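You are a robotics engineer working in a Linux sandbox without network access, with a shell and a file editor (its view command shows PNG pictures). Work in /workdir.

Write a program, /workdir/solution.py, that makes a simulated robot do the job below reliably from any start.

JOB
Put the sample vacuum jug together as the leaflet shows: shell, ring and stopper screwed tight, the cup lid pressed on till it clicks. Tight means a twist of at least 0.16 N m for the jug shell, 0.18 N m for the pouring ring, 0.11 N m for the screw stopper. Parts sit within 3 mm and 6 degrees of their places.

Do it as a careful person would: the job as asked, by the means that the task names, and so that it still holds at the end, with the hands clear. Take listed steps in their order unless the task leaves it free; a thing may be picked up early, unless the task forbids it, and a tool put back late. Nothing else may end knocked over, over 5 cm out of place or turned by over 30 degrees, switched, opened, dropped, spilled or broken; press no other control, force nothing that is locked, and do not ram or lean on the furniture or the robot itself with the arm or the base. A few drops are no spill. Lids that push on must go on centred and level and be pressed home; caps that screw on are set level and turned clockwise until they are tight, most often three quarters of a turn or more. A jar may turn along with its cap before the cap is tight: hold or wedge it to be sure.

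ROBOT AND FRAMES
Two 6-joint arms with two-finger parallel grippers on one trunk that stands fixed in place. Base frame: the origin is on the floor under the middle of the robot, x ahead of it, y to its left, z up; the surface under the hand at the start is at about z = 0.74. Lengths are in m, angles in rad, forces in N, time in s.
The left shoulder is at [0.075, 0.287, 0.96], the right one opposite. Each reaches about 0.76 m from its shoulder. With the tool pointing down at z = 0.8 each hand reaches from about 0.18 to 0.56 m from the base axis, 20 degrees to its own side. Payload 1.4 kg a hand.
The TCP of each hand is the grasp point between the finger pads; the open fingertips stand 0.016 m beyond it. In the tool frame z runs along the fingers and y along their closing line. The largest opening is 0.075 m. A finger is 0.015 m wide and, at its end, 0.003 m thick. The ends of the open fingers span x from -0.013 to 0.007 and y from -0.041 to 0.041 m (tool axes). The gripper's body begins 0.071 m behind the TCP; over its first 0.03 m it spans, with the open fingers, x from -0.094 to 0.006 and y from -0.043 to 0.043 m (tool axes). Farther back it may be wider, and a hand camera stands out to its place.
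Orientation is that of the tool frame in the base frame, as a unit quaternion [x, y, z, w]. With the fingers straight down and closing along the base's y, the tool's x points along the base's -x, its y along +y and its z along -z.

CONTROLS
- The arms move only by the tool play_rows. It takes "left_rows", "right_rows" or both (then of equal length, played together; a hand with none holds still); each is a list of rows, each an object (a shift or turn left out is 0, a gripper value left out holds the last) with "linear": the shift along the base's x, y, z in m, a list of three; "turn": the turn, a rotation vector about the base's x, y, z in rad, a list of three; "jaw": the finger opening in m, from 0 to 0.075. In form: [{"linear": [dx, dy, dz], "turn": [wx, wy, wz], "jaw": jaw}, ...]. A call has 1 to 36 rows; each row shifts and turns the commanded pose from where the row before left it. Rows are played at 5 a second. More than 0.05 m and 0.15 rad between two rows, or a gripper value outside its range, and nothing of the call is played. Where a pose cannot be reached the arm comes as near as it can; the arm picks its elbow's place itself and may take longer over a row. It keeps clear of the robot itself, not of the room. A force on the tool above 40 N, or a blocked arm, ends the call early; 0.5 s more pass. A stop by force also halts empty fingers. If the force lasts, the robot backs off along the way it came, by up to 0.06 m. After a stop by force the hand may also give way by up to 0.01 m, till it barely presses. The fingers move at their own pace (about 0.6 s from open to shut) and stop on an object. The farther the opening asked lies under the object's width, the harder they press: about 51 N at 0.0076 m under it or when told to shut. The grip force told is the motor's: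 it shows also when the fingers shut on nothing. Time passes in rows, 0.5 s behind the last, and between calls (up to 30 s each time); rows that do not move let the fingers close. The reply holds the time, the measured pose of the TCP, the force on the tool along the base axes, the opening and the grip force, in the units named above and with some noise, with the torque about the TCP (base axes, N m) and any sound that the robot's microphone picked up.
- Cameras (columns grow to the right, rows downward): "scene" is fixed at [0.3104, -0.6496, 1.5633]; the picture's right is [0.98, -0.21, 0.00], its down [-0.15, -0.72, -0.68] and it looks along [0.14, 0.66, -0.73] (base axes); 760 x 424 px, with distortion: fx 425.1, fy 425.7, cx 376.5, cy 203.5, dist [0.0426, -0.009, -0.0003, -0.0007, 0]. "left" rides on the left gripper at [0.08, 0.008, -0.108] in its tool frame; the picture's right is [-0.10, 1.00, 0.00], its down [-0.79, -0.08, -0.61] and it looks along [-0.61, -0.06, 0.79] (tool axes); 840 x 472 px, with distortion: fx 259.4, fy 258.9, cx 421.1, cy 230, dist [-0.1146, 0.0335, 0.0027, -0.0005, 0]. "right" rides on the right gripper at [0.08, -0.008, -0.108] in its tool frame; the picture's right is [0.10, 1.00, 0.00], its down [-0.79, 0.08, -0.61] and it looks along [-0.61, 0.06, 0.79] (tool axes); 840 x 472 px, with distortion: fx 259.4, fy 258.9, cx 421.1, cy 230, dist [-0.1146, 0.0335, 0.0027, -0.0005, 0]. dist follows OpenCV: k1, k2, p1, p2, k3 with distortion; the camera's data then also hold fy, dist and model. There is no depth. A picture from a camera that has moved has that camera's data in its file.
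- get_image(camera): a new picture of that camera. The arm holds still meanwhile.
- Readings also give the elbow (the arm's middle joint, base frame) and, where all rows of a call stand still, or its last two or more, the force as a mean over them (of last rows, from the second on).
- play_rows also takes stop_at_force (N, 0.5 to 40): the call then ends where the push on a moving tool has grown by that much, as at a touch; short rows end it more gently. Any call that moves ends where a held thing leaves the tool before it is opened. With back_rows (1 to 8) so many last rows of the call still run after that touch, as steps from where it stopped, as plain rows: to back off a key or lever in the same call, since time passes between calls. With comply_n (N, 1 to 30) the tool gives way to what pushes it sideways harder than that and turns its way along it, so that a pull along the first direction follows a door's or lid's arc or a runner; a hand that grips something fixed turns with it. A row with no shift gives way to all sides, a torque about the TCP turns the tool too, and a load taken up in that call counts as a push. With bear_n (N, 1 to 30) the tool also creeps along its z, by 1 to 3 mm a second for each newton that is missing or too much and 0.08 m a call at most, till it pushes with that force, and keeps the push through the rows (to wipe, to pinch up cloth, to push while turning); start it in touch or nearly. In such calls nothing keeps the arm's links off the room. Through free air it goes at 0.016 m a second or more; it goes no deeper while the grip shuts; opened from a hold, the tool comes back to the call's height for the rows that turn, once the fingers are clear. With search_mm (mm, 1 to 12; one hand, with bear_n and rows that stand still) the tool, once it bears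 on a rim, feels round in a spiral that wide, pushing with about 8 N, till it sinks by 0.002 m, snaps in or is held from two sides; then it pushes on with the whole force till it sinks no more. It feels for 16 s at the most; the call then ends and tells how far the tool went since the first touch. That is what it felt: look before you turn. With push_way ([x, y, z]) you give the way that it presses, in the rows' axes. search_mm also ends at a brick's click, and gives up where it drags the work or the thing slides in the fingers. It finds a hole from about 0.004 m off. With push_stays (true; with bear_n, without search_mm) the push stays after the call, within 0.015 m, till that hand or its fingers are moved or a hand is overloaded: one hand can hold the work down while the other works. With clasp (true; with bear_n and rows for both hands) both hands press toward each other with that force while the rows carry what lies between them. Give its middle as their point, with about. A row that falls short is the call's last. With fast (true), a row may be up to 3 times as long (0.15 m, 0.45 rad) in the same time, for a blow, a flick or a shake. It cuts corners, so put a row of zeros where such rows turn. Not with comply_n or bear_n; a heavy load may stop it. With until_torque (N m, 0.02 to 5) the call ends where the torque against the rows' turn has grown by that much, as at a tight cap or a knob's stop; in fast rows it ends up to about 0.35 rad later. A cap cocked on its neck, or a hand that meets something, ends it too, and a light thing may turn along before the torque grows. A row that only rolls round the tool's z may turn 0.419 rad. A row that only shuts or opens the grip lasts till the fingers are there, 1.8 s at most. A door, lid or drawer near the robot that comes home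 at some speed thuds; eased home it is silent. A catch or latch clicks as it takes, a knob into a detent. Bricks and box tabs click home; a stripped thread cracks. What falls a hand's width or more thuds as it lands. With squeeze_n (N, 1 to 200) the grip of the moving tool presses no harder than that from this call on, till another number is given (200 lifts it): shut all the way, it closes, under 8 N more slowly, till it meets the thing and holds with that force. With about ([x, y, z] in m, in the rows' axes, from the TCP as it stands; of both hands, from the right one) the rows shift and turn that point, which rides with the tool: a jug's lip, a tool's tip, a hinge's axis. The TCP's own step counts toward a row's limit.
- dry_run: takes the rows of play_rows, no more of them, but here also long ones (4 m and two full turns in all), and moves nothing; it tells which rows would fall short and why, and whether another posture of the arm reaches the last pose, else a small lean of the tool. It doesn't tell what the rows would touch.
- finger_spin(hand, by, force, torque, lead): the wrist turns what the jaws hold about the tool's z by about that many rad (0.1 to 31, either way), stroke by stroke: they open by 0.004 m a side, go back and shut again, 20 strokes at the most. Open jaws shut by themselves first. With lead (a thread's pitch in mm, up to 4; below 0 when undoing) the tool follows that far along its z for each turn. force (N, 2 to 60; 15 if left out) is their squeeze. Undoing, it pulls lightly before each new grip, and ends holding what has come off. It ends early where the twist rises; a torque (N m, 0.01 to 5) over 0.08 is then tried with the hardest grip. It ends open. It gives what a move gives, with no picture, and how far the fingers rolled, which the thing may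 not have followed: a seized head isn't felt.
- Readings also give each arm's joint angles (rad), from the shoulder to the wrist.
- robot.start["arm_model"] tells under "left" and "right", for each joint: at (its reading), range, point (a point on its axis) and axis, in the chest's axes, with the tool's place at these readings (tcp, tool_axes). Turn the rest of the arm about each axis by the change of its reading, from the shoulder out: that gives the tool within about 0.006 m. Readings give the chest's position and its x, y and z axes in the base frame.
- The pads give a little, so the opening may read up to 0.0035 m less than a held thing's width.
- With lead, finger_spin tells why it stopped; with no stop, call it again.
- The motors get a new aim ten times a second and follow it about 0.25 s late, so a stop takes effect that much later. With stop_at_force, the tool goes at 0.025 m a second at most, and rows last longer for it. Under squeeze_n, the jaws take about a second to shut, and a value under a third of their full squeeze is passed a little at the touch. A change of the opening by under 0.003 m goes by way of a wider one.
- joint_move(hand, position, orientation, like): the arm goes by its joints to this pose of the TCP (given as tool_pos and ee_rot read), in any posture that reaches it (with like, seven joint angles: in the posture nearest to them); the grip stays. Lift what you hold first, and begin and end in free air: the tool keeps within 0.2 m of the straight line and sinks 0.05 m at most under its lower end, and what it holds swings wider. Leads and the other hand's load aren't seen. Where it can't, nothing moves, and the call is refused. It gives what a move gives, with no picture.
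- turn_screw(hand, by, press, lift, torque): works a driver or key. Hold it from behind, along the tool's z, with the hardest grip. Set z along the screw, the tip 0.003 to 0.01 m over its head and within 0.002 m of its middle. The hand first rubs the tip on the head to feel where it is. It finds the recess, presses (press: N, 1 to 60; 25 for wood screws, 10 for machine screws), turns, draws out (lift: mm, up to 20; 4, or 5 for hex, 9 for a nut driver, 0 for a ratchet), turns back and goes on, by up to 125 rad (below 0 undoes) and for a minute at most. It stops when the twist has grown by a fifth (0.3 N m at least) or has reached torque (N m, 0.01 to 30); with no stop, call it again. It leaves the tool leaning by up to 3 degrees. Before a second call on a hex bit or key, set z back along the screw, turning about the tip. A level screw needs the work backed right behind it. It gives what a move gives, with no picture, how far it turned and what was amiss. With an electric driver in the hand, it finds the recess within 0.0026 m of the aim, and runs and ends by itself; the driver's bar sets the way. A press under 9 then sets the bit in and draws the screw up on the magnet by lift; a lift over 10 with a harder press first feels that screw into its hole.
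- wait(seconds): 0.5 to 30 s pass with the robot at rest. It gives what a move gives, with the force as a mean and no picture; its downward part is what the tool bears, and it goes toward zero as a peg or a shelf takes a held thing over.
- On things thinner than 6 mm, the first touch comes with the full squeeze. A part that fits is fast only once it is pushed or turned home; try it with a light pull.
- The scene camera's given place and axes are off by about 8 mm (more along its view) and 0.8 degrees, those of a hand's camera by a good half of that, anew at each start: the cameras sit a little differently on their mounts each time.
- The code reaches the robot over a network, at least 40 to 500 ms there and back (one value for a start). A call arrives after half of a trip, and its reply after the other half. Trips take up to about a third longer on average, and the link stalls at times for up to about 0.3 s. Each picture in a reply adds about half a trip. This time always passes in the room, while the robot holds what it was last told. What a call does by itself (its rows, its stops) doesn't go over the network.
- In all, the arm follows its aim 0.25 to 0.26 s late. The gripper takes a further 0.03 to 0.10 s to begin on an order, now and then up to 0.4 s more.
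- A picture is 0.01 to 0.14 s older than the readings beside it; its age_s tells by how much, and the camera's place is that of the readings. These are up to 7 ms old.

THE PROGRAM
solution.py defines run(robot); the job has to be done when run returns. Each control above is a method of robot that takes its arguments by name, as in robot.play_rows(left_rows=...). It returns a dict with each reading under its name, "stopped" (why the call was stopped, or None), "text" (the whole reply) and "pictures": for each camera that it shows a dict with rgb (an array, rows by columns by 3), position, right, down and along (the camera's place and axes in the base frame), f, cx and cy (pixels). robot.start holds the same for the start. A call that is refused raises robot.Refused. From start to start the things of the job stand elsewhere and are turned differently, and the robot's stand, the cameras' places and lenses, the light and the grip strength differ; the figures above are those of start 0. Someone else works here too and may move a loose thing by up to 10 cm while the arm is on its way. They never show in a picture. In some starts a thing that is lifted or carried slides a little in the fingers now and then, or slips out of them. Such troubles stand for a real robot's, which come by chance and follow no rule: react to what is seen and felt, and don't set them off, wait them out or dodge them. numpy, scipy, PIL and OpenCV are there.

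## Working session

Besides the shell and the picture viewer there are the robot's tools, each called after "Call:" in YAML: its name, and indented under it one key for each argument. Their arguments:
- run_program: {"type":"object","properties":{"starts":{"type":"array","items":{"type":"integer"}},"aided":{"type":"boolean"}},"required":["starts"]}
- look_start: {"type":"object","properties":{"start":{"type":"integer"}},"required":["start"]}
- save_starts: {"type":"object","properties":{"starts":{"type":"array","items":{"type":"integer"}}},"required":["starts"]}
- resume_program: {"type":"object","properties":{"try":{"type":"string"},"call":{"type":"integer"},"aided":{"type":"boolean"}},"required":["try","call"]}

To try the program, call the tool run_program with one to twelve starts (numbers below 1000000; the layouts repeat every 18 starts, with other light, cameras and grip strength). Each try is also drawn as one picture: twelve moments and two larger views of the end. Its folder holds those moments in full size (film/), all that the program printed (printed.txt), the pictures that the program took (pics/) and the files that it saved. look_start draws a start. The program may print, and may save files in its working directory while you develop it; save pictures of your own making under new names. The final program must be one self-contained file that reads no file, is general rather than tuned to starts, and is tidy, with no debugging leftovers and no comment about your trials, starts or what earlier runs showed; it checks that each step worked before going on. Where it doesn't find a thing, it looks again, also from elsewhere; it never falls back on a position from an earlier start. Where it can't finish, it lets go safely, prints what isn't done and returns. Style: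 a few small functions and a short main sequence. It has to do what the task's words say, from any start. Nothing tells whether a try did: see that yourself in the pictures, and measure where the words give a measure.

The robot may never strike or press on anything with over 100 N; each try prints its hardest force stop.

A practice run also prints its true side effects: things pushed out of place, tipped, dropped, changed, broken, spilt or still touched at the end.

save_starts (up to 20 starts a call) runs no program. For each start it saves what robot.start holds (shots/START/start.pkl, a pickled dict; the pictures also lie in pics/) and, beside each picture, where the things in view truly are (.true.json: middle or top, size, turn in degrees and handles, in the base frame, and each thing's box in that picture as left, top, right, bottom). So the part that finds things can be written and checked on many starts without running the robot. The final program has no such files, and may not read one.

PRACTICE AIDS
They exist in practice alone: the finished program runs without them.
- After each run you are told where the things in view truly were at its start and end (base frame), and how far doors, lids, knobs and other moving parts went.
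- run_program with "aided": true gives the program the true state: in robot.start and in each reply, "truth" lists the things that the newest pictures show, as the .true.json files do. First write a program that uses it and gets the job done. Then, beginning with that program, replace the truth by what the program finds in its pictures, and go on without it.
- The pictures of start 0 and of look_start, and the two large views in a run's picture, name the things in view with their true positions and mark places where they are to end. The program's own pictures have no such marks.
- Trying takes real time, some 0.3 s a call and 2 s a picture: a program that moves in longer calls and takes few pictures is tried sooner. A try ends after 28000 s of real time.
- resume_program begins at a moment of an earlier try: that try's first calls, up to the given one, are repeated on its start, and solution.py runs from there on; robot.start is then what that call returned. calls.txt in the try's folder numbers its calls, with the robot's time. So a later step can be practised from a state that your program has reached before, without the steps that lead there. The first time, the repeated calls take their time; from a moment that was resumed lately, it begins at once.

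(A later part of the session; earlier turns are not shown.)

```bash
cd /workdir && cat src/f_plan.py src/h_main.py src/dev.py
```

```text
# ---------------------------------------------------------------- planning

# Where a part can be held: the width there, its middle's distance from the axis, and the heights for the fingertips (mm).
GRIPS = {"base": [(4.5, 44.6, 12.5, 14)], "cushion": [(58, 0, 2.5, 5)], "liner": [(34.5, 0, 137, 148)], "seal": [(45, 0, 3, 5)],
         "shell": [(51.5, 0, 146, 156)], "handle": [(62, 0, 1, 6)], "ring": [(59, 0, 7, 13), (44, 0, 22.5, 23)],
         "stopper": [(37.5, 0, 32.5, 36)], "cup": [(54, 0, 15, 26)]}
PAD = np.array([0, 0, 10 * MM])  # the middle of the fingertips in the tool frame
HOVER = 0.05
Grasp = collections.namedtuple("Grasp", "arm grip width")  # grip: the part's pose in the tool frame
Way = collections.namedtuple("Way", "cost grasp goal")


def raised(pose, height):
    return shift(z=height) @ pose


def backed(tool, distance):
    return tool @ shift(z=-distance)


def spun(pose, count=24):
    return np.array([pose @ turn(2, angle) for angle in np.linspace(0, 2 * np.pi, count, endpoint=False)])


def opening(width, room=0.012):
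    return min(width + 2 * room, 0.075)


def grip_on(yaw, tilt, aside, height):
    """The grip on an upright part, with the fingers turned by yaw and leaning by tilt, their ends at height."""
    height = height + 5.5 * MM * abs(np.cos(tilt)) + 7 * MM * abs(np.sin(tilt))
    return inverse(turn(2, yaw) @ shift(0, aside, height) @ turn(1, np.pi - tilt) @ shift(*-PAD))


def round_grip(part):
    """A random grip across the part's axis, the width between the fingers, and how poor a hold it is."""
    tilt, shallow = RANDOM.choice([RANDOM.uniform(-110, 110), RANDOM.uniform(0, 45)]) * DEG, RANDOM.uniform()
    row = RANDOM.integers(len(GRIPS[part.name]))
    width, aside, low, high = np.array(GRIPS[part.name][row]) * MM
    grip = grip_on(RANDOM.uniform(-np.pi, np.pi), tilt, aside * RANDOM.choice([-1, 1]), low + shallow * (high - low))
    return grip, width, ((tilt - 15 * DEG) / (35 * DEG)) ** 2 + shallow + 2 * row


def bow_grip(pose):
    """The same for the bow of the handle that lies at pose; the fingers mostly close level."""
    i, shallow, slant = RANDOM.integers(len(BOW) - 1), RANDOM.uniform(), RANDOM.uniform(-70, 70) * DEG
    roll = RANDOM.normal() * RANDOM.choice([0.08, 0.7])
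    along = unit(BOW[i + 1] - BOW[i]) * RANDOM.choice([-1, 1])
    across = unit(np.cross(pose[2, :3], along))
    frame = shift(*(BOW[i] + RANDOM.uniform(0.3, 1) * (BOW[i + 1] - BOW[i])))
    frame[:3, :3] = np.c_[-along, across, np.cross(across, along)]
    tool = (frame @ turn(0, roll) @ shift(z=(11 - 7 * shallow) * MM) @ turn(1, slant)
            @ shift(np.clip(slant / 0.3, -1, 1) * 6.5 * MM, 0, -15.3 * MM))
    return inverse(tool), 2 * BOW_RADIUS, 0.5 + 0.5 * i + shallow + abs(slant) + abs(roll)


def strain(arm, tool, height=0.0):
    """How awkward a tool pose is for the arm; infinite if it, or the way to it from height above, is out of reach."""
    slack, q = arm.slack(tool), arm.joints(tool)
    if slack < 0.07 or height and min(arm.slack(raised(tool, height + 0.015)), arm.slack(backed(tool, HOVER))) < 0.03:
        return np.inf
    return 0.03 / slack ** 1.5 + 0.25 * q[5] ** 2 + (q[4] - np.pi / 2) ** 2


def crowding(leeway):
    return np.inf if leeway < 2 * MM else (max(0.016 - leeway, 0) / 0.005) ** 2


def apart(some, others):
    return (cdist(some[:, :3], others[:, :3]) - some[:, 3:] - others[:, 3]).min()


class Bench:
    """The arms and what is known of the things around them."""

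    def __init__(self, robot):
        self.robot, self.arms = robot, [Arm(robot, name) for name in SIDE]
        self.board, self.parts = None, {}
        self.jug, self.fastened = [], []

    @property
    def things(self):
        return [self.board, *self.parts.values()]

    def other(self, arm):
        return self.arms[arm is self.arms[0]]

    def distances(self, arm, q, width, held=None, grip=None):
        """How far the arm at joint angles q, with what it holds, is from each thing, the ground and the robot."""
        gripper, forearm, rest = arm.body(q, width)
        if held:
            skin = carry(arm.tool_at(q) @ grip, held.skin)
            gripper = np.vstack([gripper, np.c_[skin, np.zeros(len(skin))]])
        moving, other = np.vstack([gripper, forearm]), self.other(arm)
        return {**{thing: (thing.distance(moving[:, :3]) - moving[:, 3]).min() for thing in self.things if thing is not held},
                "ground": (self.board.ground(moving[:, :3]) - moving[:, 3]).min(),
                "robot": min(apart(gripper, rest), apart(moving, np.vstack(other.body(other.q, other.width))) - 0.01)}

    def clearance(self, arm, q, width, held=None, grip=None):
        return min(self.distances(arm, q, width, held, grip).values())

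    def leeway(self, grasp, part, pose, height, room):
        """The room to spare when the fingers come to the part at pose, open by room a side, and lift it by height."""
        arm, grip, width = grasp
        tool, lying, least = pose @ inverse(grip), part.pose, np.inf
        part.pose = pose
        close = ["ground", part, *(thing for thing in self.jug if np.linalg.norm((thing.pose - pose)[:2, 3]) < 0.01)]
        for way, held in [(backed(tool, d), None) for d in (0, 0.012, 0.028, HOVER)] + [(raised(tool, h), part) for h in np.arange(height, 0, -0.025)]:
            distances = self.distances(arm, arm.joints(way), opening(width, room))
            least = min(least, *(distance for thing, distance in distances.items() if thing not in close or distance < 0 and thing is not held))
            if least < 0:
                break
        part.pose = lying
        return least

    def grasps(self, part, pose, count):
        """Of some random grasps, those that are in reach at pose, with their cost."""
        for _ in range(count):
            grip, width, cost = bow_grip(pose) if part.name == "handle" and RANDOM.uniform() < 0.7 else round_grip(part)
            tool = pose @ inverse(grip)
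            for arm in self.arms if tool[2, 2] < -0.2 else ():
                effort = strain(arm, tool, HOVER)
                if effort < np.inf:
                    yield cost + effort, Grasp(arm, grip, width)

    def plan(self, part, pose, goals, height=HOVER, counts=(2000, 6000, 30000), limit=np.inf, onward=lambda index: 0):
        """The cheapest way, if any costs less than limit, to take the part from pose to one of the goals.

        The goal is entered from height above, and onward tells the cost of going on from it. More and more
        grasps are tried until one is good.
        """
        best = Way(limit, None, None)
        for count in counts:
            tried = 0
            for start, grasp in sorted(self.grasps(part, pose, count), key=lambda option: option[0]):
                if start >= best.cost or tried > count ** 0.5:
                    break
                ends = [strain(grasp.arm, goal @ inverse(grasp.grip), height) for goal in goals] if len(goals) < 30 else [0]
                if start + min(ends) < best.cost and (start := start + crowding(self.leeway(grasp, part, pose, HOVER, 0.012))) < best.cost:
                    tried += 1
                    for end, index in sorted((strain(grasp.arm, goal @ inverse(grasp.grip), height), i) for i, goal in enumerate(goals)):
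                        cost = start + end
                        if cost < best.cost and (cost := cost + crowding(self.leeway(grasp, part, goals[index], height, 0.006))) < best.cost:
                            best = min(best, Way(cost + onward(index), grasp, goals[index]), key=lambda way: way.cost)
            if len(counts) > 1: log("plan", part.name, count, tried, round(best.cost, 2)) #D
            if best.cost < 3:
                break
        return best

    def move_jug(self, member, pose):
        """Notes that one part of the jug stands at pose; the others go along."""
        step = shift(*(pose - member.pose)[:3, 3])
        for thing in self.jug:
            thing.pose = pose if thing is member else step @ thing.pose

    def free_spots(self, part, count):
        """Places for the part on the table, well apart, that are clear and handy for both arms; the best comes first."""
        spots = np.array(list(itertools.product(np.arange(0.26, 0.56, 0.01), np.arange(-0.4, 0.6, 0.01), [0])))
        spots[:, 2] = self.board.floor(spots)
        pieces = [piece for thing in self.things if thing is not part for piece in thing.pieces()]
        others = np.vstack([*pieces, *self.board.margins(), [(0.16, y, 0) for y in spots[:100, 1]]])
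        room = cdist(spots[:, :2], others[:, :2]).min(1) - part.spread
        reach = cdist(spots[:, :2], [(0.06, 0.3), (0.06, -0.3)])
        cost = np.where(room > 0.008, reach.max(1) + 4 * np.maximum(0.28 - reach.min(1), 0) + 3 * np.maximum(0.055 - room, 0), np.inf)
        best = []
        while len(best) < count and cost.min() < np.inf:
            best.append(spots[cost.argmin()])
            cost[np.linalg.norm(spots - best[-1], axis=1) < 0.1] = np.inf
        return best

    def travel(self, arm, goal, jaw=None):
        """Takes the arm through free air to the joint angles goal."""
        def clearance(q):
            return self.clearance(arm, q, max(arm.width, jaw or 0), arm.held, arm.grip)

        def free(a, b):
            count = int(np.abs(b - a).max() / 0.04) + 2
            return all(clearance(q) > min(0.02, *(room + 0.04 * np.abs(q - end).max() for end, room in ends))
                       for q in RANDOM.permutation(np.linspace(a, b, count)[1:-1]))

        def ways():
            yield [] if free(start, goal) else None
            outward, inward = [], []
            for spread in np.linspace(0.15, 0.7, 500):
                via = start + (goal - start) * RANDOM.uniform() + spread * RANDOM.normal((0, -0.4, -0.6, 0, 0, 0))
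                if arm.slack(arm.tool_at(via)) > 0.05 and np.allclose(arm.joints(arm.tool_at(via)), via, atol=0.01) and clearance(via) > 0.03:
                    out, back = free(start, via), free(via, goal)
                    outward, inward = outward + [via] * out, inward + [via] * back
                    yield [via] if out and back else None
                    yield from ([via, end] for end in inward[-6:] if out and free(via, end))
                    yield from ([first, via] for first in outward[-6:] if back and free(first, via))

        start = arm.q
        ends = [(end, clearance(end) - 0.002) for end in (start, goal)]
        way = next((way for way in ways() if way is not None), None)
        if way is None:
            raise Trouble("no free way for the arm")
        arm.swing([*way, goal], pace=0.6 if arm.held else 1.0, jaw=jaw)


# ---------------------------------------------------------------- the job

STEPS = ["base", *SEATS]
BY_SIZE = ["shell", "base", "cushion", "cup", "liner", "ring", "stopper", "handle", "seal"]
FOUND = 0.45  # the least match at which a search has found a part
MOST_TROUBLES = 14


def survey(bench, aside):
    """Pictures of the table from both hands, with the shoulders turned aside from their usual angles."""
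    views = []
    for arm in bench.arms:
        for q in SURVEY:
            arm.swing([q + (aside, 0, 0, 0, 0, 0)], jaw=0.075, rest=1)
            views.append(arm.look())
        arm.swing([PARKED])
    return views


def calibrate(bench):
    """Finds the board and the parts, and from them the errors of the arms and their cameras."""
    for arm in bench.arms:
        arm.swing([PARKED])
    views = survey(bench, 0)
    for arm in bench.arms:
        own = [view for view in views if view.arm is arm]
        balance(arm, own)
        fit_mount(arm, own)
    board = rough_calibration(views, bench.arms)
    if adjust(views, {board: doubt((20, 20, 0), (0, 0, 5))}, (24, 12, 6, 3), arms=bench.arms)[board] < SEEN:
        raise Trouble("the work board is not seen clearly")
    bench.board = board
    locate(bench, views)
    doubts = {part: doubt((5, 5, 0), 0) if lean(part.pose) < 1e-3 else doubt((3, 3, 2), 2) for part in bench.parts.values()}
    match = adjust(views, {board: doubt((5, 5, 0), (0, 0, 1)), **doubts}, (6, 3, 3), arms=bench.arms)
    log("board", round(match[board], 2), [arm.errors[:6] / DEG for arm in bench.arms]) #D
    for part in bench.parts.values(): log(part.name, round(match[part], 2), off_truth(part)) #D
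    keep("survey", views, bench) #D


def locate_jug(bench, views):
    """Finds the jug by its tallest part; a part that no longer stands is struck off it, with all that came later."""
    while bench.jug:
        tallest = max(bench.jug, key=lambda part: part.height)
        before, others = tallest.pose, [thing for thing in bench.things if thing not in bench.jug]
        match = best_fit(tallest, [before], views, bench.things, tilt=1)
        if match < FOUND:
            match = find(tallest, views, others, (before - bench.jug[0].pose)[2, 3])
        log("jug", tallest.name, round(match, 2), gap(before, tallest.pose)[:3] / MM, off_truth(tallest)) #D
        if match > FOUND - 0.1 and lean(tallest.pose) < 8 * DEG:
            step, tallest.pose = carry(tallest.pose, tallest.middle) - carry(before, tallest.middle), before
            bench.move_jug(tallest, shift(*step) @ before)
            return find_bow(bench, views)
        del bench.jug[bench.jug.index(tallest):]
        bench.fastened = [part for part in bench.fastened if part in bench.jug]


def is_on_jug(bench, part, views):
    """Whether the part, last known over the jug, is seen on its seat and not better somewhere on the table."""
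    if not (part and over_jug(bench, part.pose)):
        return False
    lead, rest = np.array(SEATS[part.name][2:]) * MM
    match = best_fit(part, [part.pose] + [raised(seat_of(bench, part), height) for height in (0, 0.7 * rest, lead)], views, bench.things, tilt=3)
    log("on jug?", part.name, round(match, 2), gap(seat_of(bench, part), part.pose)[:3] / MM, off_truth(part)) #D
    return match > FOUND - 0.1 and seated(bench, part) and find(Thing(part.name), views, bench.things) < max(match, FOUND)


def locate(bench, views):
    """Brings the places of the jug and of the loose parts up to date; a part that is not found has none."""
    locate_jug(bench, views)
    if bench.jug and needs_fastening(bench, bench.jug[-1].name):
        bench.jug.pop()
    due = STEPS[len(bench.jug):][:1]
    if due and is_on_jug(bench, bench.parts.get(due[0]), views):
        bench.jug.append(bench.parts[due[0]])
    lost = {name: Thing(name) for name in BY_SIZE if name not in bench.parts}
    for name, part in list(bench.parts.items()):
        if part not in bench.jug and (name in due or best_fit(part, [part.pose], views, bench.things) < FOUND + 0.05):
            lost[name] = bench.parts.pop(name)
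    for name in sorted(lost, key=BY_SIZE.index):
        if find(lost[name], views, bench.things) > FOUND:
            bench.parts[name] = lost[name]
        log("find", name, name in bench.parts, name in bench.parts and off_truth(lost[name])) #D
    for part in bench.parts.values():
        if part not in bench.jug:
            come_to_rest(part, bench.board)
    keep("locate", views, bench) #D


def withdraw(bench):
    """Puts back what the hands still hold and takes them clear of the work."""
    for arm in bench.arms if bench.board else ():
        if arm.held and arm.width > 0.5 * MM:
            put_back(bench, arm)
        arm.held = None
        if bench.clearance(arm, arm.q, arm.width) < 0.012:
            release(arm)
        bench.travel(arm, PARKED)


def take_stock(bench):
    """Finds where everything is; while a part is missing it looks again from elsewhere."""
    if bench.board is None:
        calibrate(bench)
    else:
        withdraw(bench)
        locate(bench, survey(bench, RANDOM.uniform(-0.1, 0.1)))
    for aside in (0.22, -0.22):
        if len(bench.parts) < len(STEPS):
            locate(bench, survey(bench, aside))


def needs_fastening(bench, name):
    return name in (*TIGHT, "cup") and bench.parts.get(name) not in bench.fastened


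def assemble(bench):
    """Does the leaflet's steps that are still to do."""
    for name in STEPS:
        if name not in bench.parts:
            raise Trouble(f"the {name} is not found")
        if bench.parts[name] not in bench.jug:
            mount(bench, bench.parts[name])
            checkpoint(name + "_on", bench) #D
        if needs_fastening(bench, name):
            fasten(bench, bench.parts[name])
            checkpoint(name + "_fast", bench) #D


def run(robot):
    bench = Bench(robot)
    for _ in range(MOST_TROUBLES):
        try:
            take_stock(bench)
            checkpoint(f"stock{_}", bench) #D
            assemble(bench)
            print("The jug is put together.")
            return
        except (Trouble, robot.Refused) as trouble:
            print(f"Trouble: {trouble}.")
            log("TROUBLE", trouble); checkpoint(f"trouble{_}", bench) #D
    with contextlib.suppress(Trouble, robot.Refused):
        withdraw(bench)
    print("Not done:", ", ".join(name for name in STEPS if bench.parts.get(name) not in bench.jug or needs_fastening(bench, name)))


import pickle,time,sys,os,traceback
np.set_printoptions(precision=3,suppress=True,linewidth=200)
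OUT=None
REC=None
def log(*a):
    global OUT
    if OUT is None: OUT=open('out.txt','w')
    print(f'[{REC.n if REC else 0}]',*a,file=OUT,flush=True)
def _rec(): return REC
class Rec:
    """dev wrapper: records calls, keeps the newest truth"""
    def __init__(s,robot,n=0):
        global REC
        s.r=robot; s.start=robot.start; s.Refused=robot.Refused; s.log=[]; s.n=n; s.truth={}; REC=s; s.note(robot.start)
    def note(s,r):
        for t in r.get('truth') or []: s.truth[TRUE_NAMES.get(t['name'],t['name'])]=dict(t,call=s.n)
    def __reduce__(s): return (_rec,())
    def __getattr__(s,n):
        if n.startswith('__'): raise AttributeError(n)
        def f(**k):
            r=getattr(s.r,n)(**k); s.n+=1; s.log.append((n,k,r)); s.note(r); return r
        return f
    def save(s): pickle.dump((s.start,s.log),open('rec.pkl','wb'))
TRUE_NAMES={'rubber cushion':'cushion','silvered glass liner':'liner','neck seal':'seal','jug handle':'handle','jug shell':'shell','pouring ring':'ring','screw stopper':'stopper','cup lid':'cup','jug base':'base','grey work board':'board'}
class _P(pickle.Pickler):
    def persistent_id(s,o):
        if isinstance(o,type) and o.__name__ in globals() and globals()[o.__name__] is o and o.__module__==Thing.__module__: return o.__name__
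        if isinstance(o,Rec): return 'REC'
    def reducer_override(s,o):
        if type(o).__module__==Thing.__module__ and not isinstance(o,(type,Rec)) and hasattr(o,'__dict__') and not callable(o):
            return (object.__new__,(type(o),),o.__dict__)
        return NotImplemented
class _U(pickle.Unpickler):
    def persistent_load(s,n): return globals()[n]
def checkpoint(name,obj):
    _P(open(f'ck_{name}.pkl','wb')).dump((REC.n,REC.truth,obj)); log('checkpoint',name)
def restore(path):
    n,truth,obj=_U(open(path,'rb')).load()
    if REC is not None: REC.n=n; REC.truth=truth
    return obj
def off_truth(part):
    t=REC.truth.get(part.name)
    if t is None: return None
    return f"{(carry(part.pose,part.middle)-t['centre'])/MM} lean {lean(part.pose)/DEG:.1f}/{t['tilt']} age {REC.n-t['call']}"
def keep(tag,views,bench):
    os.makedirs('keep',exist_ok=True)
    _P(open(f'keep/{REC.n:03d}_{tag}.pkl','wb')).dump((REC.n,REC.truth,(views,bench.things)))
def from_truth(bench,names):
    for n in names:
        t=REC.truth[n]; p=bench.parts.get(n) or Thing(n); c=np.array(t['centre'])
        if t['tilt']>45: p.pose=shift(*c)@turn(2,t['yaw']*DEG)@turn(1,np.pi/2)@shift(z=-p.height/2)
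        else: p.pose=shift(*c)@turn(1,-t['tilt']*DEG)@shift(z=-p.height/2)
        bench.parts[n]=p
def dev_run(main):
    def run(robot):
        robot=Rec(robot)
        try: main(robot)
        except Exception: log(traceback.format_exc()); print('EXC')
        robot.save()
    return run
def renew(bench):
    """rebuild the things of a checkpoint with the present shapes"""
    bench.board=Board(bench.board.pose)
    for p in bench.parts.values(): at=p.picked_at; p.__init__(p.name,p.pose); p.picked_at=at
def resumed(path,robot):
    bench=restore(path); renew(bench); bench.robot=robot
    return bench
def sound(arm): return [l for l in arm.reply['text'].split('\n') if not l.startswith(('left','right','chest','clock'))]
```

```bash
cd /workdir && cat src/g_work.py
```

```text
# ---------------------------------------------------------------- picking and placing

# For each part, in the leaflet's order: what it goes on and its foot's height over that one's foot; then how far above
# that seat it passes the rim that guides it, and how far at most it rests before it is screwed or pressed (mm).
SEATS = {"cushion": ("base", 3.3, 5, 2.5), "liner": ("base", 11.7, 5, 3), "seal": ("liner", 124.6, 35, 5), "shell": ("base", 9.5, 12.5, 10.4),
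         "handle": ("shell", 139.5, 28.5, 5), "ring": ("shell", 152, 16, 11.5), "stopper": ("ring", 0, 30, 11), "cup": ("ring", 20, 10, 6)}
PROBES = [(0, 0)] * 2 + [(r * MM * np.cos(2.4 * i), r * MM * np.sin(2.4 * i)) for i, r in enumerate(np.linspace(0.8, 2.6, 14))]
HANDLE_RESTS = [turn(1, 19 * DEG) @ turn(0, side * 91 * DEG) for side in (1, -1)] + [turn(1, -43.7 * DEG)]
SEEN = 0.25  # the least match at which a thing counts as seen where it is expected


def measure(bench, arm, target=None, reach=10, loosenesses=(0.3, 1, 3)):
    """Measures in one picture how the part lies in the fingers and, if given, where the target is; returns the target's match.

    The farther the part would have slid, the better the picture has to bear that out.
    """
    part, view, best = arm.held, arm.look(), (-1, None, None)
    view.doubt, starts = WOBBLE / 10, [(thing, thing.pose) for thing in (part, target) if thing]
    for looseness in loosenesses:
        for thing, thing.pose in starts:
            doubts = {part: doubt(np.array([1.5, 1, 1.5]) * looseness, np.array([1.5, 2, 1.5]) * looseness, arm.tool @ shift(*PAD), part.pose[:3, 3])}
        if target:
            doubts[target] = doubt((reach / 3, reach / 3, reach / 4), (0.3, 0.3, 0))
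        match = adjust([view], doubts, (max(reach, 8 * looseness), 4, 2.5), bench.things, tries=200 + int(150 * looseness))
        log("  loose", looseness, round(match[part], 2)) #D
        if match[part] > best[0] + 0.07 + 0.05 * (match[part] < 0.4):
            best = match[part], match, [(thing, thing.pose) for thing in doubts]
    for thing, thing.pose in best[2]:
        log(" measure", thing.name, round(best[1][thing], 2), gap(dict(starts)[thing], thing.pose) / np.repeat([MM, DEG], 3), "off truth", off_truth(thing)) #D
    keep("measure_" + part.name, [view], bench) #D
    arm.grip = inverse(arm.tool) @ part.pose
    if best[0] < 0.15:
        raise Trouble(f"the {part.name} is not seen in the fingers")
    return best[1].get(target)


def shut_on(arm, part, width):
    arm.play([], jaw=0, rest=1)
    log(" closed", arm.width, arm.force) #D
    if not max(width - 4.5 * MM, 0.5 * MM) < arm.width < width + 3 * MM:
        raise Trouble(f"the fingers have not shut on the {part.name}")


def pick(bench, part, grasp):
    """Takes the part in the fingers and lifts it."""
    arm, grip, width = grasp
    bench.travel(arm, arm.joints(backed(part.pose @ inverse(grip), HOVER)), jaw=opening(width))
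    view, expected = arm.look(), part.pose
    match = refit(part, [view], bench.things)
    moved = np.linalg.norm(carry(part.pose, part.middle) - carry(expected, part.middle))
    keep("hover_" + part.name, [view], bench) #D
    log("pick", part.name, arm.name, "width", width, "tilt", round(180 - lean(part.pose @ inverse(grip)) / DEG), "match", round(match, 2), "moved", gap(expected, part.pose) / np.repeat([MM, DEG], 3), "off truth", off_truth(part)) #D
    if match < SEEN + 0.12 * (moved > 4 * MM) or bench.leeway(grasp, part, part.pose, HOVER, 0.012) < -5 * MM:
        part.pose = expected
        raise Trouble(f"the {part.name} is not where it was")
    tool = part.pose @ inverse(grip)
    arm.servo(backed(tool, 0.025), PAD, 1.5 * MM)
    miss = arm.servo(tool, PAD, 0.9 * MM, 6 * MM)
    log(" at grasp", miss / np.repeat([MM, DEG], 3), arm.force, arm.trim / np.repeat([MM, DEG], 3)) #D
    if np.linalg.norm(miss[:3]) > 6 * MM:
        raise Trouble(f"the fingers do not get to the {part.name}")
    shut_on(arm, part, width)
    arm.held, arm.grip, part.picked_at = part, inverse(arm.tool) @ part.pose, part.pose
    arm.glide(raised(tool, HOVER), step=0.012)
    measure(bench, arm, loosenesses=(1, 3))


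def release(arm):
    """Opens the fingers and draws the hand back."""
    arm.glide(arm.tool)
    arm.held = None
    arm.play([], jaw=opening(arm.width, 0.006), rest=2)
    arm.glide(backed(arm.tool, HOVER))


def sink(arm, goal, rim=-1.0):
    """Lowers the held part towards goal until it rests on something; returns how far above goal it is.

    It is kept centred on the way, most carefully at the height of the rim that it has to pass. Both the lag
    behind the command and the force count as resistance, since friction in the joints can feign either.
    """
    tool, point = goal @ inverse(arm.grip), arm.grip[:3, 3]
    miss, weights = arm.miss(tool, point), [arm.force[2]]
    height, pauses, resistance = -miss[2], 10, 0
    while resistance < 1 and height > -0.02:
        above_rim = -miss[2] - rim
        at_rim = -1.5 * MM < above_rim < 5 * MM and resistance < 0.55
        if at_rim and np.hypot(*miss[:2]) > 0.4 * MM + 0.2 * max(above_rim, 0) and pauses:
            pauses -= 1
        else:
            height -= 1.5 * MM if at_rim else np.clip(max(above_rim, min(-above_rim, -miss[2])) / 4, 2 * MM, 5 * MM)
        arm.glide(raised(tool, height))
        miss = arm.miss(tool, point)
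        resistance = (-miss[2] - height) / 0.011 + np.clip(arm.force[2] - np.mean(weights), 0, 3.5) / 5.5
        log("  sink", round(height / MM, 1), round(resistance, 2), miss / np.repeat([MM, DEG], 3), arm.force, arm.moment) #D
        if resistance < 0.55:
            arm.trim[:2] += 0.6 * miss[:2]
        if resistance < 0.25:
            weights.append(arm.force[2])
    return -miss[2]


def set_down(bench, arm, goal):
    """Puts the held part down on the table at goal and notes how it has come to lie."""
    part = arm.held
    bench.travel(arm, arm.joints(raised(goal @ inverse(arm.grip), HOVER)))
    with contextlib.suppress(Trouble):
        measure(bench, arm)
    arm.servo(raised(goal @ inverse(arm.grip), 0.01), arm.grip[:3, 3], 1.5 * MM)
    sink(arm, goal)
    release(arm)
    view = arm.look()
    match = refit(part, [view], bench.things, tilt=3)
    keep("down_" + part.name, [view], bench) #D
    log("set down", part.name, round(match, 2), off_truth(part)) #D
    if match < SEEN + 0.1:
        raise Trouble(f"the {part.name} has not stayed where it was put")
    come_to_rest(part, bench.board)
    bench.travel(arm, PARKED)


def resting_poses(bench, part):
    """Poses in which the part can be put down within easy reach."""
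    poses = []
    for spot in bench.free_spots(part, 10):
        for attitude in HANDLE_RESTS if part.name == "handle" else [np.eye(4)]:
            lying = attitude @ shift(*-part.middle)
            poses += [pose @ lying for pose in spun(shift(*spot + (4 * MM - carry(lying, part.skin)[:, 2].min()) * UP), 12)]
    return np.array(poses)


def put_back(bench, arm):
    """Lifts the held part clear and puts it on the table, if possible where it was picked up."""
    def cost(pose):
        effort = strain(arm, pose @ inverse(arm.grip), HOVER) + 5 * (pose is not part.picked_at)
        return effort if effort == np.inf else effort + crowding(bench.leeway(Grasp(arm, arm.grip, arm.width), part, pose, HOVER, 0.006))

    part = arm.held
    for _ in range(10):
        if min(bench.distances(arm, arm.q, arm.width, part, arm.grip).values()) > 0.012 or arm.slack(raised(arm.tool, 0.02)) < 0:
            break
        arm.glide(raised(arm.tool, 0.02), step=0.01)
    poses = list(resting_poses(bench, part))
    if carry(part.picked_at, part.skin)[:, 2].min() < BOARD_Z + 5 * MM and not over_jug(bench, part.picked_at):
        poses.append(part.picked_at)
    set_down(bench, arm, min(poses, key=cost))


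def fetch(bench, part, goals, height=HOVER):
    """Picks the part up so that it can go to one of the goals, first putting it elsewhere if that helps; returns the way."""
    for _ in range(3):
        way = bench.plan(part, part.pose, goals, height)
        if way.cost > 3.5:
            stops = resting_poses(bench, part)
            onward = functools.cache(lambda index: 1 + bench.plan(part, stops[index], goals, height, (400,), 6).cost)
            relay = bench.plan(part, part.pose, stops, limit=way.cost, onward=onward)
            if relay.grasp:
                pick(bench, part, relay.grasp)
                set_down(bench, relay.grasp.arm, relay.goal)
                continue
        if not way.grasp:
            break
        pick(bench, part, way.grasp)
        return way
    raise Trouble(f"the {part.name} is out of reach")


# ---------------------------------------------------------------- setting a part on the jug

def seat_of(bench, part):
    """The upright pose in which the part sits on the jug, turned as it is now."""
    target, height, lead, _ = SEATS[part.name]
    pose = aligned(part.pose, UP)
    pose[:3, 3] = carry(bench.parts[target].pose, np.array([0, 0, height + lead]) * MM) - lead * MM * UP
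    return pose


def headroom(bench, part):
    """How far above its seat the part clears the jug."""
    top = max(thing.pose[2, 3] + thing.height for thing in bench.jug)
    return top - seat_of(bench, part)[2, 3] + 0.015


def over_jug(bench, pose):
    return bool(bench.jug) and np.linalg.norm((pose - bench.jug[0].pose)[:2, 3]) < 0.04


def seated(bench, part, leeway=4 * MM):
    """Whether the part, as last seen, is level and down on its seat, and within leeway of the jug's axis."""
    x, y, z = (part.pose - seat_of(bench, part))[:3, 3]
    rest = 3 * MM if part in bench.fastened else SEATS[part.name][3] * MM
    return np.hypot(x, y) < leeway and -5 * MM < z < rest + 1.5 * MM and lean(part.pose) < 6 * DEG


def align(bench, arm, target, reach):
    """Measures the held part against a part of the jug; returns whether that one was seen."""
    before = target.pose
    seen = measure(bench, arm, target, reach) > SEEN
    measured, target.pose = target.pose, before
    if seen:
        bench.move_jug(target, measured)
    return seen


def offer(bench, arm, goal):
    """Brings the held part over the jug and lowers it, centred, until it rests on its seat."""
    def hover(height, tolerance):
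        arm.servo(raised(seat_of(bench, part), height) @ inverse(arm.grip), arm.grip[:3, 3], tolerance)

    part = arm.held
    target, (lead, rest) = bench.parts[SEATS[part.name][0]], np.array(SEATS[part.name][2:]) * MM
    bench.travel(arm, arm.joints(raised(goal @ inverse(arm.grip), headroom(bench, part) + 0.015)))
    if not align(bench, arm, bench.parts["liner"] if part.name == "shell" else target, 14):
        raise Trouble("the jug is not where it was")
    if headroom(bench, part) > lead + 0.02:
        hover(headroom(bench, part) - 0.008, 1 * MM)
    for attempt, offset in enumerate(PROBES):
        if attempt:
            arm.glide(raised(seat_of(bench, part), lead + 0.03) @ inverse(arm.grip))
        if attempt % 3 == 1:
            align(bench, arm, target, 6)
        hover(lead + 0.012, 1.2 * MM)
        if attempt == 0:
            align(bench, arm, target, 5)
        left = sink(arm, shift(*offset) @ seat_of(bench, part), lead)
        log(" rests", part.name, attempt, left / MM) #D
        if left < rest:
            return
    raise Trouble(f"the {part.name} does not go on")


def inspect(bench, arm, part):
    """Looks whether the part sits on the jug, and notes where both have got to; returns the picture."""
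    view, before = arm.look(), part.pose
    match = refit(part, [view], bench.things, 8, 1)
    keep("inspect_" + part.name, [view], bench) #D
    log("inspect", part.name, arm.name, round(match, 2), gap(seat_of(bench, part), part.pose)[:3] / MM, off_truth(part)) #D
    if match < SEEN or not seated(bench, part, 0.012):
        part.pose = before
        raise Trouble(f"the {part.name} does not sit on the jug")
    seen, part.pose = aligned(part.pose, UP), seat_of(bench, part)
    bench.move_jug(part, shift(*(seen - part.pose)[:2, 3]) @ part.pose)
    part.pose = raised(part.pose, max(0, seen[2, 3] - part.pose[2, 3]))
    return view


def find_bow(bench, views):
    """Notes which way the handle points, since the jug may have turned."""
    handle = bench.parts.get("handle")
    if handle in bench.jug:
        best_fit(handle, spun(seat_of(bench, handle), 36), views, bench.things, tilt=1)
        log("bow", off_truth(handle)) #D
        handle.pose = seat_of(bench, handle)


def mount(bench, part):
    """Sets the part on the jug; the base, which is the first, goes where both hands reach it well."""
    if not bench.jug:
        way = fetch(bench, part, [pose for spot in bench.free_spots(part, 1) for pose in spun(shift(*spot))])
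        set_down(bench, way.grasp.arm, way.goal)
        if lean(part.pose) > 1e-3:
            raise Trouble(f"the {part.name} does not stand flat")
    else:
        way = fetch(bench, part, spun(seat_of(bench, part)), headroom(bench, part))
        offer(bench, way.grasp.arm, way.goal)
        release(way.grasp.arm)
        inspect(bench, way.grasp.arm, part)
    bench.jug.append(part)
    bench.travel(way.grasp.arm, PARKED)


# ---------------------------------------------------------------- screwing and pressing

TIGHT = {"shell": 0.16, "ring": 0.18, "stopper": 0.11}  # N m
PRESSES = [10, 16, 22, 28]  # N


def overhead(part, yaw, height=0.0):
    """The tool pose that holds the part on the jug from straight above."""
    return shift(*part.pose[:3, 3]) @ inverse(grip_on(yaw, 0, 0, (GRIPS[part.name][0][2] + 2) * MM + height))


def clear_beside_jug(bench, arm, tool):
    """Whether the arm, at that tool pose, keeps clear of all but the jug."""
    distances = bench.distances(arm, arm.joints(tool), 0.075)
    return all(distance > 0.012 for thing, distance in distances.items() if thing not in bench.jug)


def widest_stroke(bench, part):
    """The arm that best turns the part from above, and the yaws of its stroke."""
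    def free(arm, tool):
        return arm.slack(tool) > 0.06 and clear_beside_jug(bench, arm, tool)

    strokes = [(arm, list(yaws)) for arm in bench.arms for good, yaws in
               itertools.groupby(np.arange(240, -240, -4) * DEG, lambda yaw: free(arm, overhead(part, yaw))) if good]
    arm, yaws = max(strokes, key=lambda option: len(option[1]), default=(None, []))
    if len(yaws) < 16:
        raise Trouble(f"there is no room to turn the {part.name}")
    return arm, yaws


def roll(arm, part, start, end):
    """Turns the open hand around the part."""
    arm.play([arm.aim(overhead(part, yaw)) for yaw in np.linspace(start, end, 2 + int(abs(end - start) / 0.13))], rest=1)


def stroke(arm, part, yaws, idle, presses):
    """Turns the part through the yaws; returns the last yaw reached and whether the part is tight.

    The jug is held by pressing it on the table. Whenever it begins to turn along, the next of the presses is taken.
    """
    twists, yaws = [], list(yaws)
    while len(yaws) > 3:
        del yaws[:3 if presses == PRESSES else 1]
        arm.glide(overhead(part, yaws[0]), 0.008, presses[0])
        twists.append(arm.moment[2] - idle)
        log("  turn", round(yaws[0] / DEG), presses[0], round(twists[-1], 3), arm.miss(overhead(part, yaws[0]), PAD) / np.repeat([MM, DEG], 3), arm.force) #D
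        if arm.miss(overhead(part, yaws[0]), PAD)[2] > (4 + presses[0] / 5) * MM:
            break
        twist = np.mean(twists[-3:])
        if len(twists) > 2 and twist > 0.07:
            if twist > TIGHT[part.name] + (0.08 if presses[1:] else 0.03):
                log("TIGHT", part.name, round(twist, 3), presses[0], round(idle, 3)) #D
                return yaws[0], True
            if presses[1:]:
                del presses[0], twists[:]
    return yaws[0], False


def screw(bench, part):
    """Turns the part clockwise, stroke by stroke, until it is tight; returns the arm."""
    arm, yaws = widest_stroke(bench, part)
    width, presses, idle = GRIPS[part.name][0][0] * MM, list(PRESSES), []
    yaw = entry = max(yaws[3:-3], key=lambda yaw: arm.slack(overhead(part, yaw, 0.03)))
    bench.travel(arm, arm.joints(overhead(part, entry, 0.03)), jaw=opening(width, 0.008))
    log("screw", part.name, arm.name, np.array([yaws[0], entry, yaws[-1]]) / DEG) #D
    inspect(bench, arm, part)
    arm.servo(overhead(part, entry), PAD, 1.5 * MM)
    for _ in range(0, 450, len(yaws)):
        roll(arm, part, yaw, yaws[0])
        inspect(bench, arm, part)
        arm.servo(overhead(part, yaws[0]), PAD, 0.9 * MM)
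        for yaw in yaws[1:4]:
            arm.glide(overhead(part, yaw))
            idle.append(arm.moment[2])
        shut_on(arm, part, width)
        yaw, tight = stroke(arm, part, yaws[3:], np.mean(idle), presses)
        arm.glide(arm.tool, 0.008)
        bench.move_jug(part, shift(*-arm.miss(overhead(part, yaw), PAD)[:2]) @ part.pose)
        arm.play([], jaw=opening(width, 0.007), rest=1)
        if tight:
            roll(arm, part, yaw, entry)
            arm.glide(overhead(part, entry, 0.03))
            return arm
    raise Trouble(f"the {part.name} does not come tight")


def press_home(bench, part):
    """Presses on the middle of the part with shut fingers, harder and harder, until it clicks; returns the arm."""
    def touching(yaw, height=0.0):
        return shift(*part.pose[:3, 3]) @ inverse(grip_on(yaw, 20 * DEG, 0, part.height + height)) @ shift(4 * MM)

    options = [(strain(arm, touching(yaw), 0.015), arm, yaw) for arm in bench.arms for yaw in np.arange(-180, 180, 10) * DEG]
    effort, arm, yaw = min(options, key=lambda option: option[0] + (0 if clear_beside_jug(bench, option[1], touching(option[2])) else np.inf))
    if effort == np.inf:
        raise Trouble(f"there is no room to press the {part.name}")
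    bench.travel(arm, arm.joints(touching(yaw, 0.03)), jaw=0)
    inspect(bench, arm, part)
    arm.servo(touching(yaw, 4 * MM), PAD, 1 * MM)
    arm.heard = ""
    for press in range(3, 34, 3):
        arm.glide(touching(yaw), 0.008, press)
        log("  press", press, arm.miss(touching(yaw), PAD) / np.repeat([MM, DEG], 3), arm.force) #D
        if "snap" in arm.heard or "click" in arm.heard:
            arm.glide(touching(yaw), 0.008, press + 3)
            arm.glide(touching(yaw, 0.03), 0.008)
            return arm
    raise Trouble(f"the {part.name} does not click")


def fasten(bench, part):
    """Screws or presses the part on, and looks whether it has gone all the way down."""
    arm = (screw if part.name in TIGHT else press_home)(bench, part)
    bench.fastened.append(part)
    try:
        find_bow(bench, [inspect(bench, arm, part)])
    except Trouble:
        bench.fastened.remove(part)
        raise
    part.pose = seat_of(bench, part)
    bench.travel(arm, PARKED)
```

```bash
cd /workdir && ls runs | tail -20 && grep -v -E "^\[[0-9]+\]   (sink|turn|fit|loose)" runs/016_start39/out.txt | grep -n -E "stopper|TROUBLE|cup|HEARD|press" | cut -c1-210 | head -120
```

```text
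011_start25
012_start25
013_start25
014_start2
014_start3
014_start7
015_start3
015_start7
016_start36
016_start37
016_start39
016_start40
016_start41
016_start42
016_start44
016_start45
016_start47
016_start48
016_start50
016_start52
4:[32] find cup True [-0.106  0.668  0.413] lean 0.2/0 age 0
7:[32] find stopper True [-0.34  -0.004  1.89 ] lean 0.2/0 age 0
14:[32] cup 0.89 [-0.112  0.386  0.   ] lean 0.0/0 age 0
17:[32] stopper 0.75 [-0.362 -0.101  0.   ] lean 0.0/0 age 0
72:[192] TROUBLE the jug is not where it was
146:[578] plan stopper 2000 6 1.35
147:[580] pick stopper right width 0.0375 tilt 8 match 0.68 moved [ 1.545  0.695  0.103  0.166  0.813 -0.   ] off truth [1.378 0.423 0.1  ] lean 0.8/0 age 0
150:[586]  measure stopper 0.72 [ 0.455 -0.088 -1.724  0.238  0.088 -0.007] off truth [ 1.533  0.013 -1.457] lean 1.2/1 age 0
151:[589]  measure stopper 0.49 [ 0.658 -0.026 -0.458  0.035 -0.167 -0.014] off truth [-0.009 -0.753  0.245] lean 0.4/1 age 0
153:[593]  measure stopper 0.52 [-0.028  0.414  0.158  0.176 -0.078 -0.016] off truth [-0.166 -0.125 -0.615] lean 0.2/1 age 0
155:[612]  rests stopper 0 6.452781434796773
156:[616] inspect stopper right 0.46 [-2.112 -0.034  6.805] [-1.399 -0.417  0.033] lean 0.8/0 age 0
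157:[617] checkpoint stopper_on
158:[618] screw stopper right [172. 160. -60.]
159:[619] inspect stopper right 0.29 [1.343 0.925 8.301] [-0.058  0.335  1.53 ] lean 0.6/0 age 0
160:[623] inspect stopper right 0.24 [ 0.693 -0.154  8.919] [0.86  0.212 2.149] lean 0.2/0 age 0
161:[623] TROUBLE the stopper does not sit on the jug
165:[658] on jug? stopper 0.58 [-0.58   0.615  8.875] [-0.856  0.578  0.842] lean 1.1/0 age 0
167:[659] screw stopper right [172. 160. -60.]
168:[660] inspect stopper right 0.27 [ 0.2    0.375 10.678] [-0.227  0.424  2.649] lean 0.7/0 age 0
169:[664] inspect stopper right 0.26 [ 1.964 -0.273 12.11 ] [1.458 0.1   4.082] lean 0.1/0 age 0
171:[693] inspect stopper right 0.13 [-3.731 -3.2   12.763] [-6.157  0.332  5.735] lean 0.1/0 age 0
172:[693] TROUBLE the stopper does not sit on the jug
176:[728] on jug? stopper 0.62 [-0.661  0.476  6.963] [-1.013  0.689  0.386] lean 1.0/0 age 0
178:[729] screw stopper right [172. 160. -60.]
179:[730] inspect stopper right 0.31 [0.242 0.031 8.329] [-0.43   0.278  1.756] lean 0.2/0 age 0
180:[734] inspect stopper right 0.25 [ 2.522 -0.169 11.321] [ 2.209 -0.024  4.746] lean 0.6/0 age 0
182:[763] inspect stopper right 0.15 [-2.988 -3.825 12.53 ] [-5.241 -0.779  7.957] lean 0.2/0 age 0
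183:[763] TROUBLE the stopper does not sit on the jug
187:[798] on jug? stopper 0.61 [-0.403  0.707  5.105] [-1.088  0.076  0.702] lean 1.1/0 age 0
189:[799] screw stopper right [172. 160. -60.]
190:[800] inspect stopper right 0.3 [-0.205  0.929  5.37 ] [-1.071  0.261  0.968] lean 0.9/0 age 0
191:[804] inspect stopper right 0.25 [ 2.485 -1.169  7.091] [ 1.177 -0.681  2.692] lean 0.5/0 age 0
192:[804] TROUBLE the stopper does not sit on the jug
196:[839] on jug? stopper 0.61 [0.065 0.621 5.768] [-0.845 -0.254  0.458] lean 0.2/0 age 0
198:[840] screw stopper right [172. 160. -60.]
199:[841] inspect stopper right 0.33 [0.444 0.917 6.504] [-0.628  0.054  1.193] lean 0.4/0 age 0
200:[846] inspect stopper right 0.21 [ 1.393 -0.462  8.878] [ 1.188 -0.384  3.567] lean 0.7/0 age 0
201:[846] TROUBLE the stopper does not sit on the jug
205:[881] on jug? stopper 0.59 [0.099 0.207 5.991] [-0.725  0.231  0.861] lean 1.0/0 age 0
207:[882] screw stopper right [172. 160. -60.]
208:[883] inspect stopper right 0.3 [ 0.528 -0.002  6.993] [-0.524  0.031  1.864] lean 0.9/0 age 0
209:[889] inspect stopper right 0.22 [ 1.655 -0.914  7.533] [ 1.119 -0.553  2.409] lean 0.2/0 age 0
210:[889] TROUBLE the stopper does not sit on the jug
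214:[924] on jug? stopper 0.6 [-1.345 -0.692  4.518] [-1.364 -0.489 -0.1  ] lean 3.5/0 age 0
216:[925] screw stopper right [172. 160. -60.]
217:[926] inspect stopper right 0.3 [-0.913 -0.762  5.764] [-1.269 -0.496  1.16 ] lean 2.8/0 age 0
218:[932] inspect stopper right 0.28 [3.213 0.773 6.541] [ 0.903 -0.537  1.961] lean 0.5/0 age 0
220:[962] inspect stopper right 0.22 [ 3.238 -2.374  6.715] [ 1.088 -0.482  4.134] lean 0.5/0 age 0
221:[962] TROUBLE the stopper does not sit on the jug
225:[997] on jug? stopper 0.62 [-1.208  0.379  2.969] [-1.69  -0.358 -0.012] lean 2.4/0 age 0
227:[998] screw stopper right [172. 160. -60.]
228:[999] inspect stopper right 0.24 [-0.361  0.843  3.71 ] [-1.21   0.194  0.742] lean 1.6/0 age 0
229:[999] TROUBLE the stopper does not sit on the jug
233:[1031] on jug? stopper 0.69 [0.477 0.109 4.26 ] [-1.053 -0.155  1.154] lean 0.9/0 age 0
235:[1032] screw stopper right [172. 160. -60.]
236:[1033] inspect stopper right 0.25 [0.502 0.501 4.553] [-1.156  0.274  1.445] lean 1.0/0 age 0
237:[1038] inspect stopper right 0.25 [ 1.772 -1.271  5.707] [ 0.709 -0.905  2.603] lean 0.6/0 age 0
239:[1057] TIGHT stopper 0.19 16 0.017
240:[1062] inspect stopper right 0.31 [2.6   3.072 4.901] [-0.703 -0.803  2.798] lean 0.4/0 age 0
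241:[1062] TROUBLE the stopper does not sit on the jug
245:[1094] on jug? stopper 0.65 [ 0.506 -1.015  3.935] [-0.856 -0.604  1.536] lean 0.5/0 age 0
247:[1095] screw stopper right [172. 160. -60.]
248:[1096] inspect stopper right 0.3 [ 1.096 -0.583  3.796] [-0.441 -0.071  1.395] lean 0.9/0 age 0
249:[1100] inspect stopper right 0.18 [3.439 1.707 6.659] [3.278 1.624 4.26 ] lean 0.4/0 age 0
250:[1100] TROUBLE the stopper does not sit on the jug
254:[1135] on jug? stopper 0.62 [-0.906  0.344  2.084] [-1.572 -0.275  0.593] lean 2.4/0 age 0
256:[1136] screw stopper right [172. 160. -60.]
257:[1137] inspect stopper right 0.34 [-0.091  0.825  3.916] [-1.074  0.253  2.436] lean 1.6/0 age 0
258:[1142] inspect stopper right 0.26 [ 2.7   -0.854  4.799] [ 1.001 -0.608  3.328] lean 0.1/0 age 0
260:[1155] TIGHT stopper 0.2 16 0.003
261:[1160] inspect stopper right 0.34 [-0.609  2.756  4.757] [ 0.635 -0.858  3.284] lean 0.4/0 age 0
262:[1160] TROUBLE the stopper does not sit on the jug
266:[1192] on jug? stopper 0.56 [-0.186 -0.177  2.08 ] [-1.108  0.175  0.257] lean 2.1/0 age 0
268:[1193] screw stopper right [172. 160. -60.]
269:[1194] inspect stopper right 0.32 [-1.27  -0.937  2.125] [-2.364 -0.595  0.307] lean 1.7/0 age 0
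270:[1200] inspect stopper right 0.27 [3.724 0.405 4.268] [ 0.666 -0.488  2.458] lean 0.2/0 age 0
272:[1216] TIGHT stopper 0.273 22 0.0
273:[1221] inspect stopper right 0.31 [0.018 3.192 4.486] [ 0.071 -0.099  2.676] lean 0.3/0 age 0
275:[1222] checkpoint stopper_fast
276:[1222] plan cup 2000 1 0.22
277:[1224] pick cup right width 0.054 tilt 9 match 0.8 moved [ 1.59   0.789 -0.395 -0.14  -0.1    0.   ] off truth [ 1.501  1.147 -0.395] lean 0.2/0 age 0
280:[1231]  measure cup 0.77 [ 0.489  0.421 -0.806 -0.575  0.027  0.001] off truth [2.192 0.765 0.138] lean 0.9/0 age 0
281:[1233]  measure cup 0.73 [ 0.119 -0.253 -0.086  0.093 -0.038 -0.005] off truth [-1.433  0.888 -0.713] lean 0.5/1 age 0
283:[1237]  measure cup 0.65 [ 0.038  0.021  0.339  0.125  0.129 -0.002] off truth [-0.158 -0.074 -0.381] lean 0.1/1 age 0
285:[1251]  rests cup 0 1.5280043177507974
286:[1255] inspect cup right 0.58 [ 0.389 -0.359  1.315] [-0.146 -0.027 -1.008] lean 0.0/0 age 0
287:[1256] checkpoint cup_on
288:[1258] inspect cup right 0.4 [-3.536 -3.829  4.274] [-3.062 -3.398  1.928] lean 2.6/0 age 0
289:[1262]   press 3 [ 2.923  2.734  1.239  0.476 -0.347  0.16 ] [-0.6 -0.2  2.7]
290:[1263]   press 6 [ 3.636  4.278  2.588  0.701 -0.518  0.166] [ 0.1 -0.4  5. ]
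291:[1264]   press 9 [ 3.558  4.617  3.235  0.993 -0.69   0.064] [ 0.1 -0.1  6.9]
292:[1265]   press 12 [ 4.058  4.834  3.622  1.085 -0.759 -0.048] [-0.1  0.6 11. ]
293:[1266]   press 15 [ 4.557  5.169  4.302  1.223 -0.859 -0.045] [ 0.   0.1 13.2]
294:[1267]   press 18 [ 5.603  5.926  4.838  1.59  -1.218 -0.181] [-1.1  0.8 15. ]
295:[1268]   press 21 [ 5.815  6.836  5.311  1.678 -1.288 -0.179] [ 0.2  1.8 20.6]
296:[1269]   press 24 [ 6.794  7.29   6.486  1.883 -1.386 -0.283] [ 0.5  1.  21.2]
297:[1270]   press 27 [ 7.432  8.905 10.365  2.461 -1.936 -0.243] [-0.4  2.2 23.4]
298:[1271]   press 30 [ 7.741  9.138 11.234  2.635 -2.09  -0.299] [ 0.1  0.9 25. ]
299:[1272]   press 33 [ 7.948  9.56  11.706  2.78  -2.176 -0.35 ] [-0.1  2.2 29. ]
300:[1272] TROUBLE the cup does not click
304:[1307] on jug? cup 0.7 [ 0.187 -0.183  4.808] [-1.129  1.105  0.087] lean 1.0/0 age 0
306:[1309] inspect cup right 0.55 [-2.465 -6.026  7.513] [-3.28  -4.091  2.775] lean 2.2/0 age 0
307:[1309] TROUBLE the cup does not sit on the jug
```

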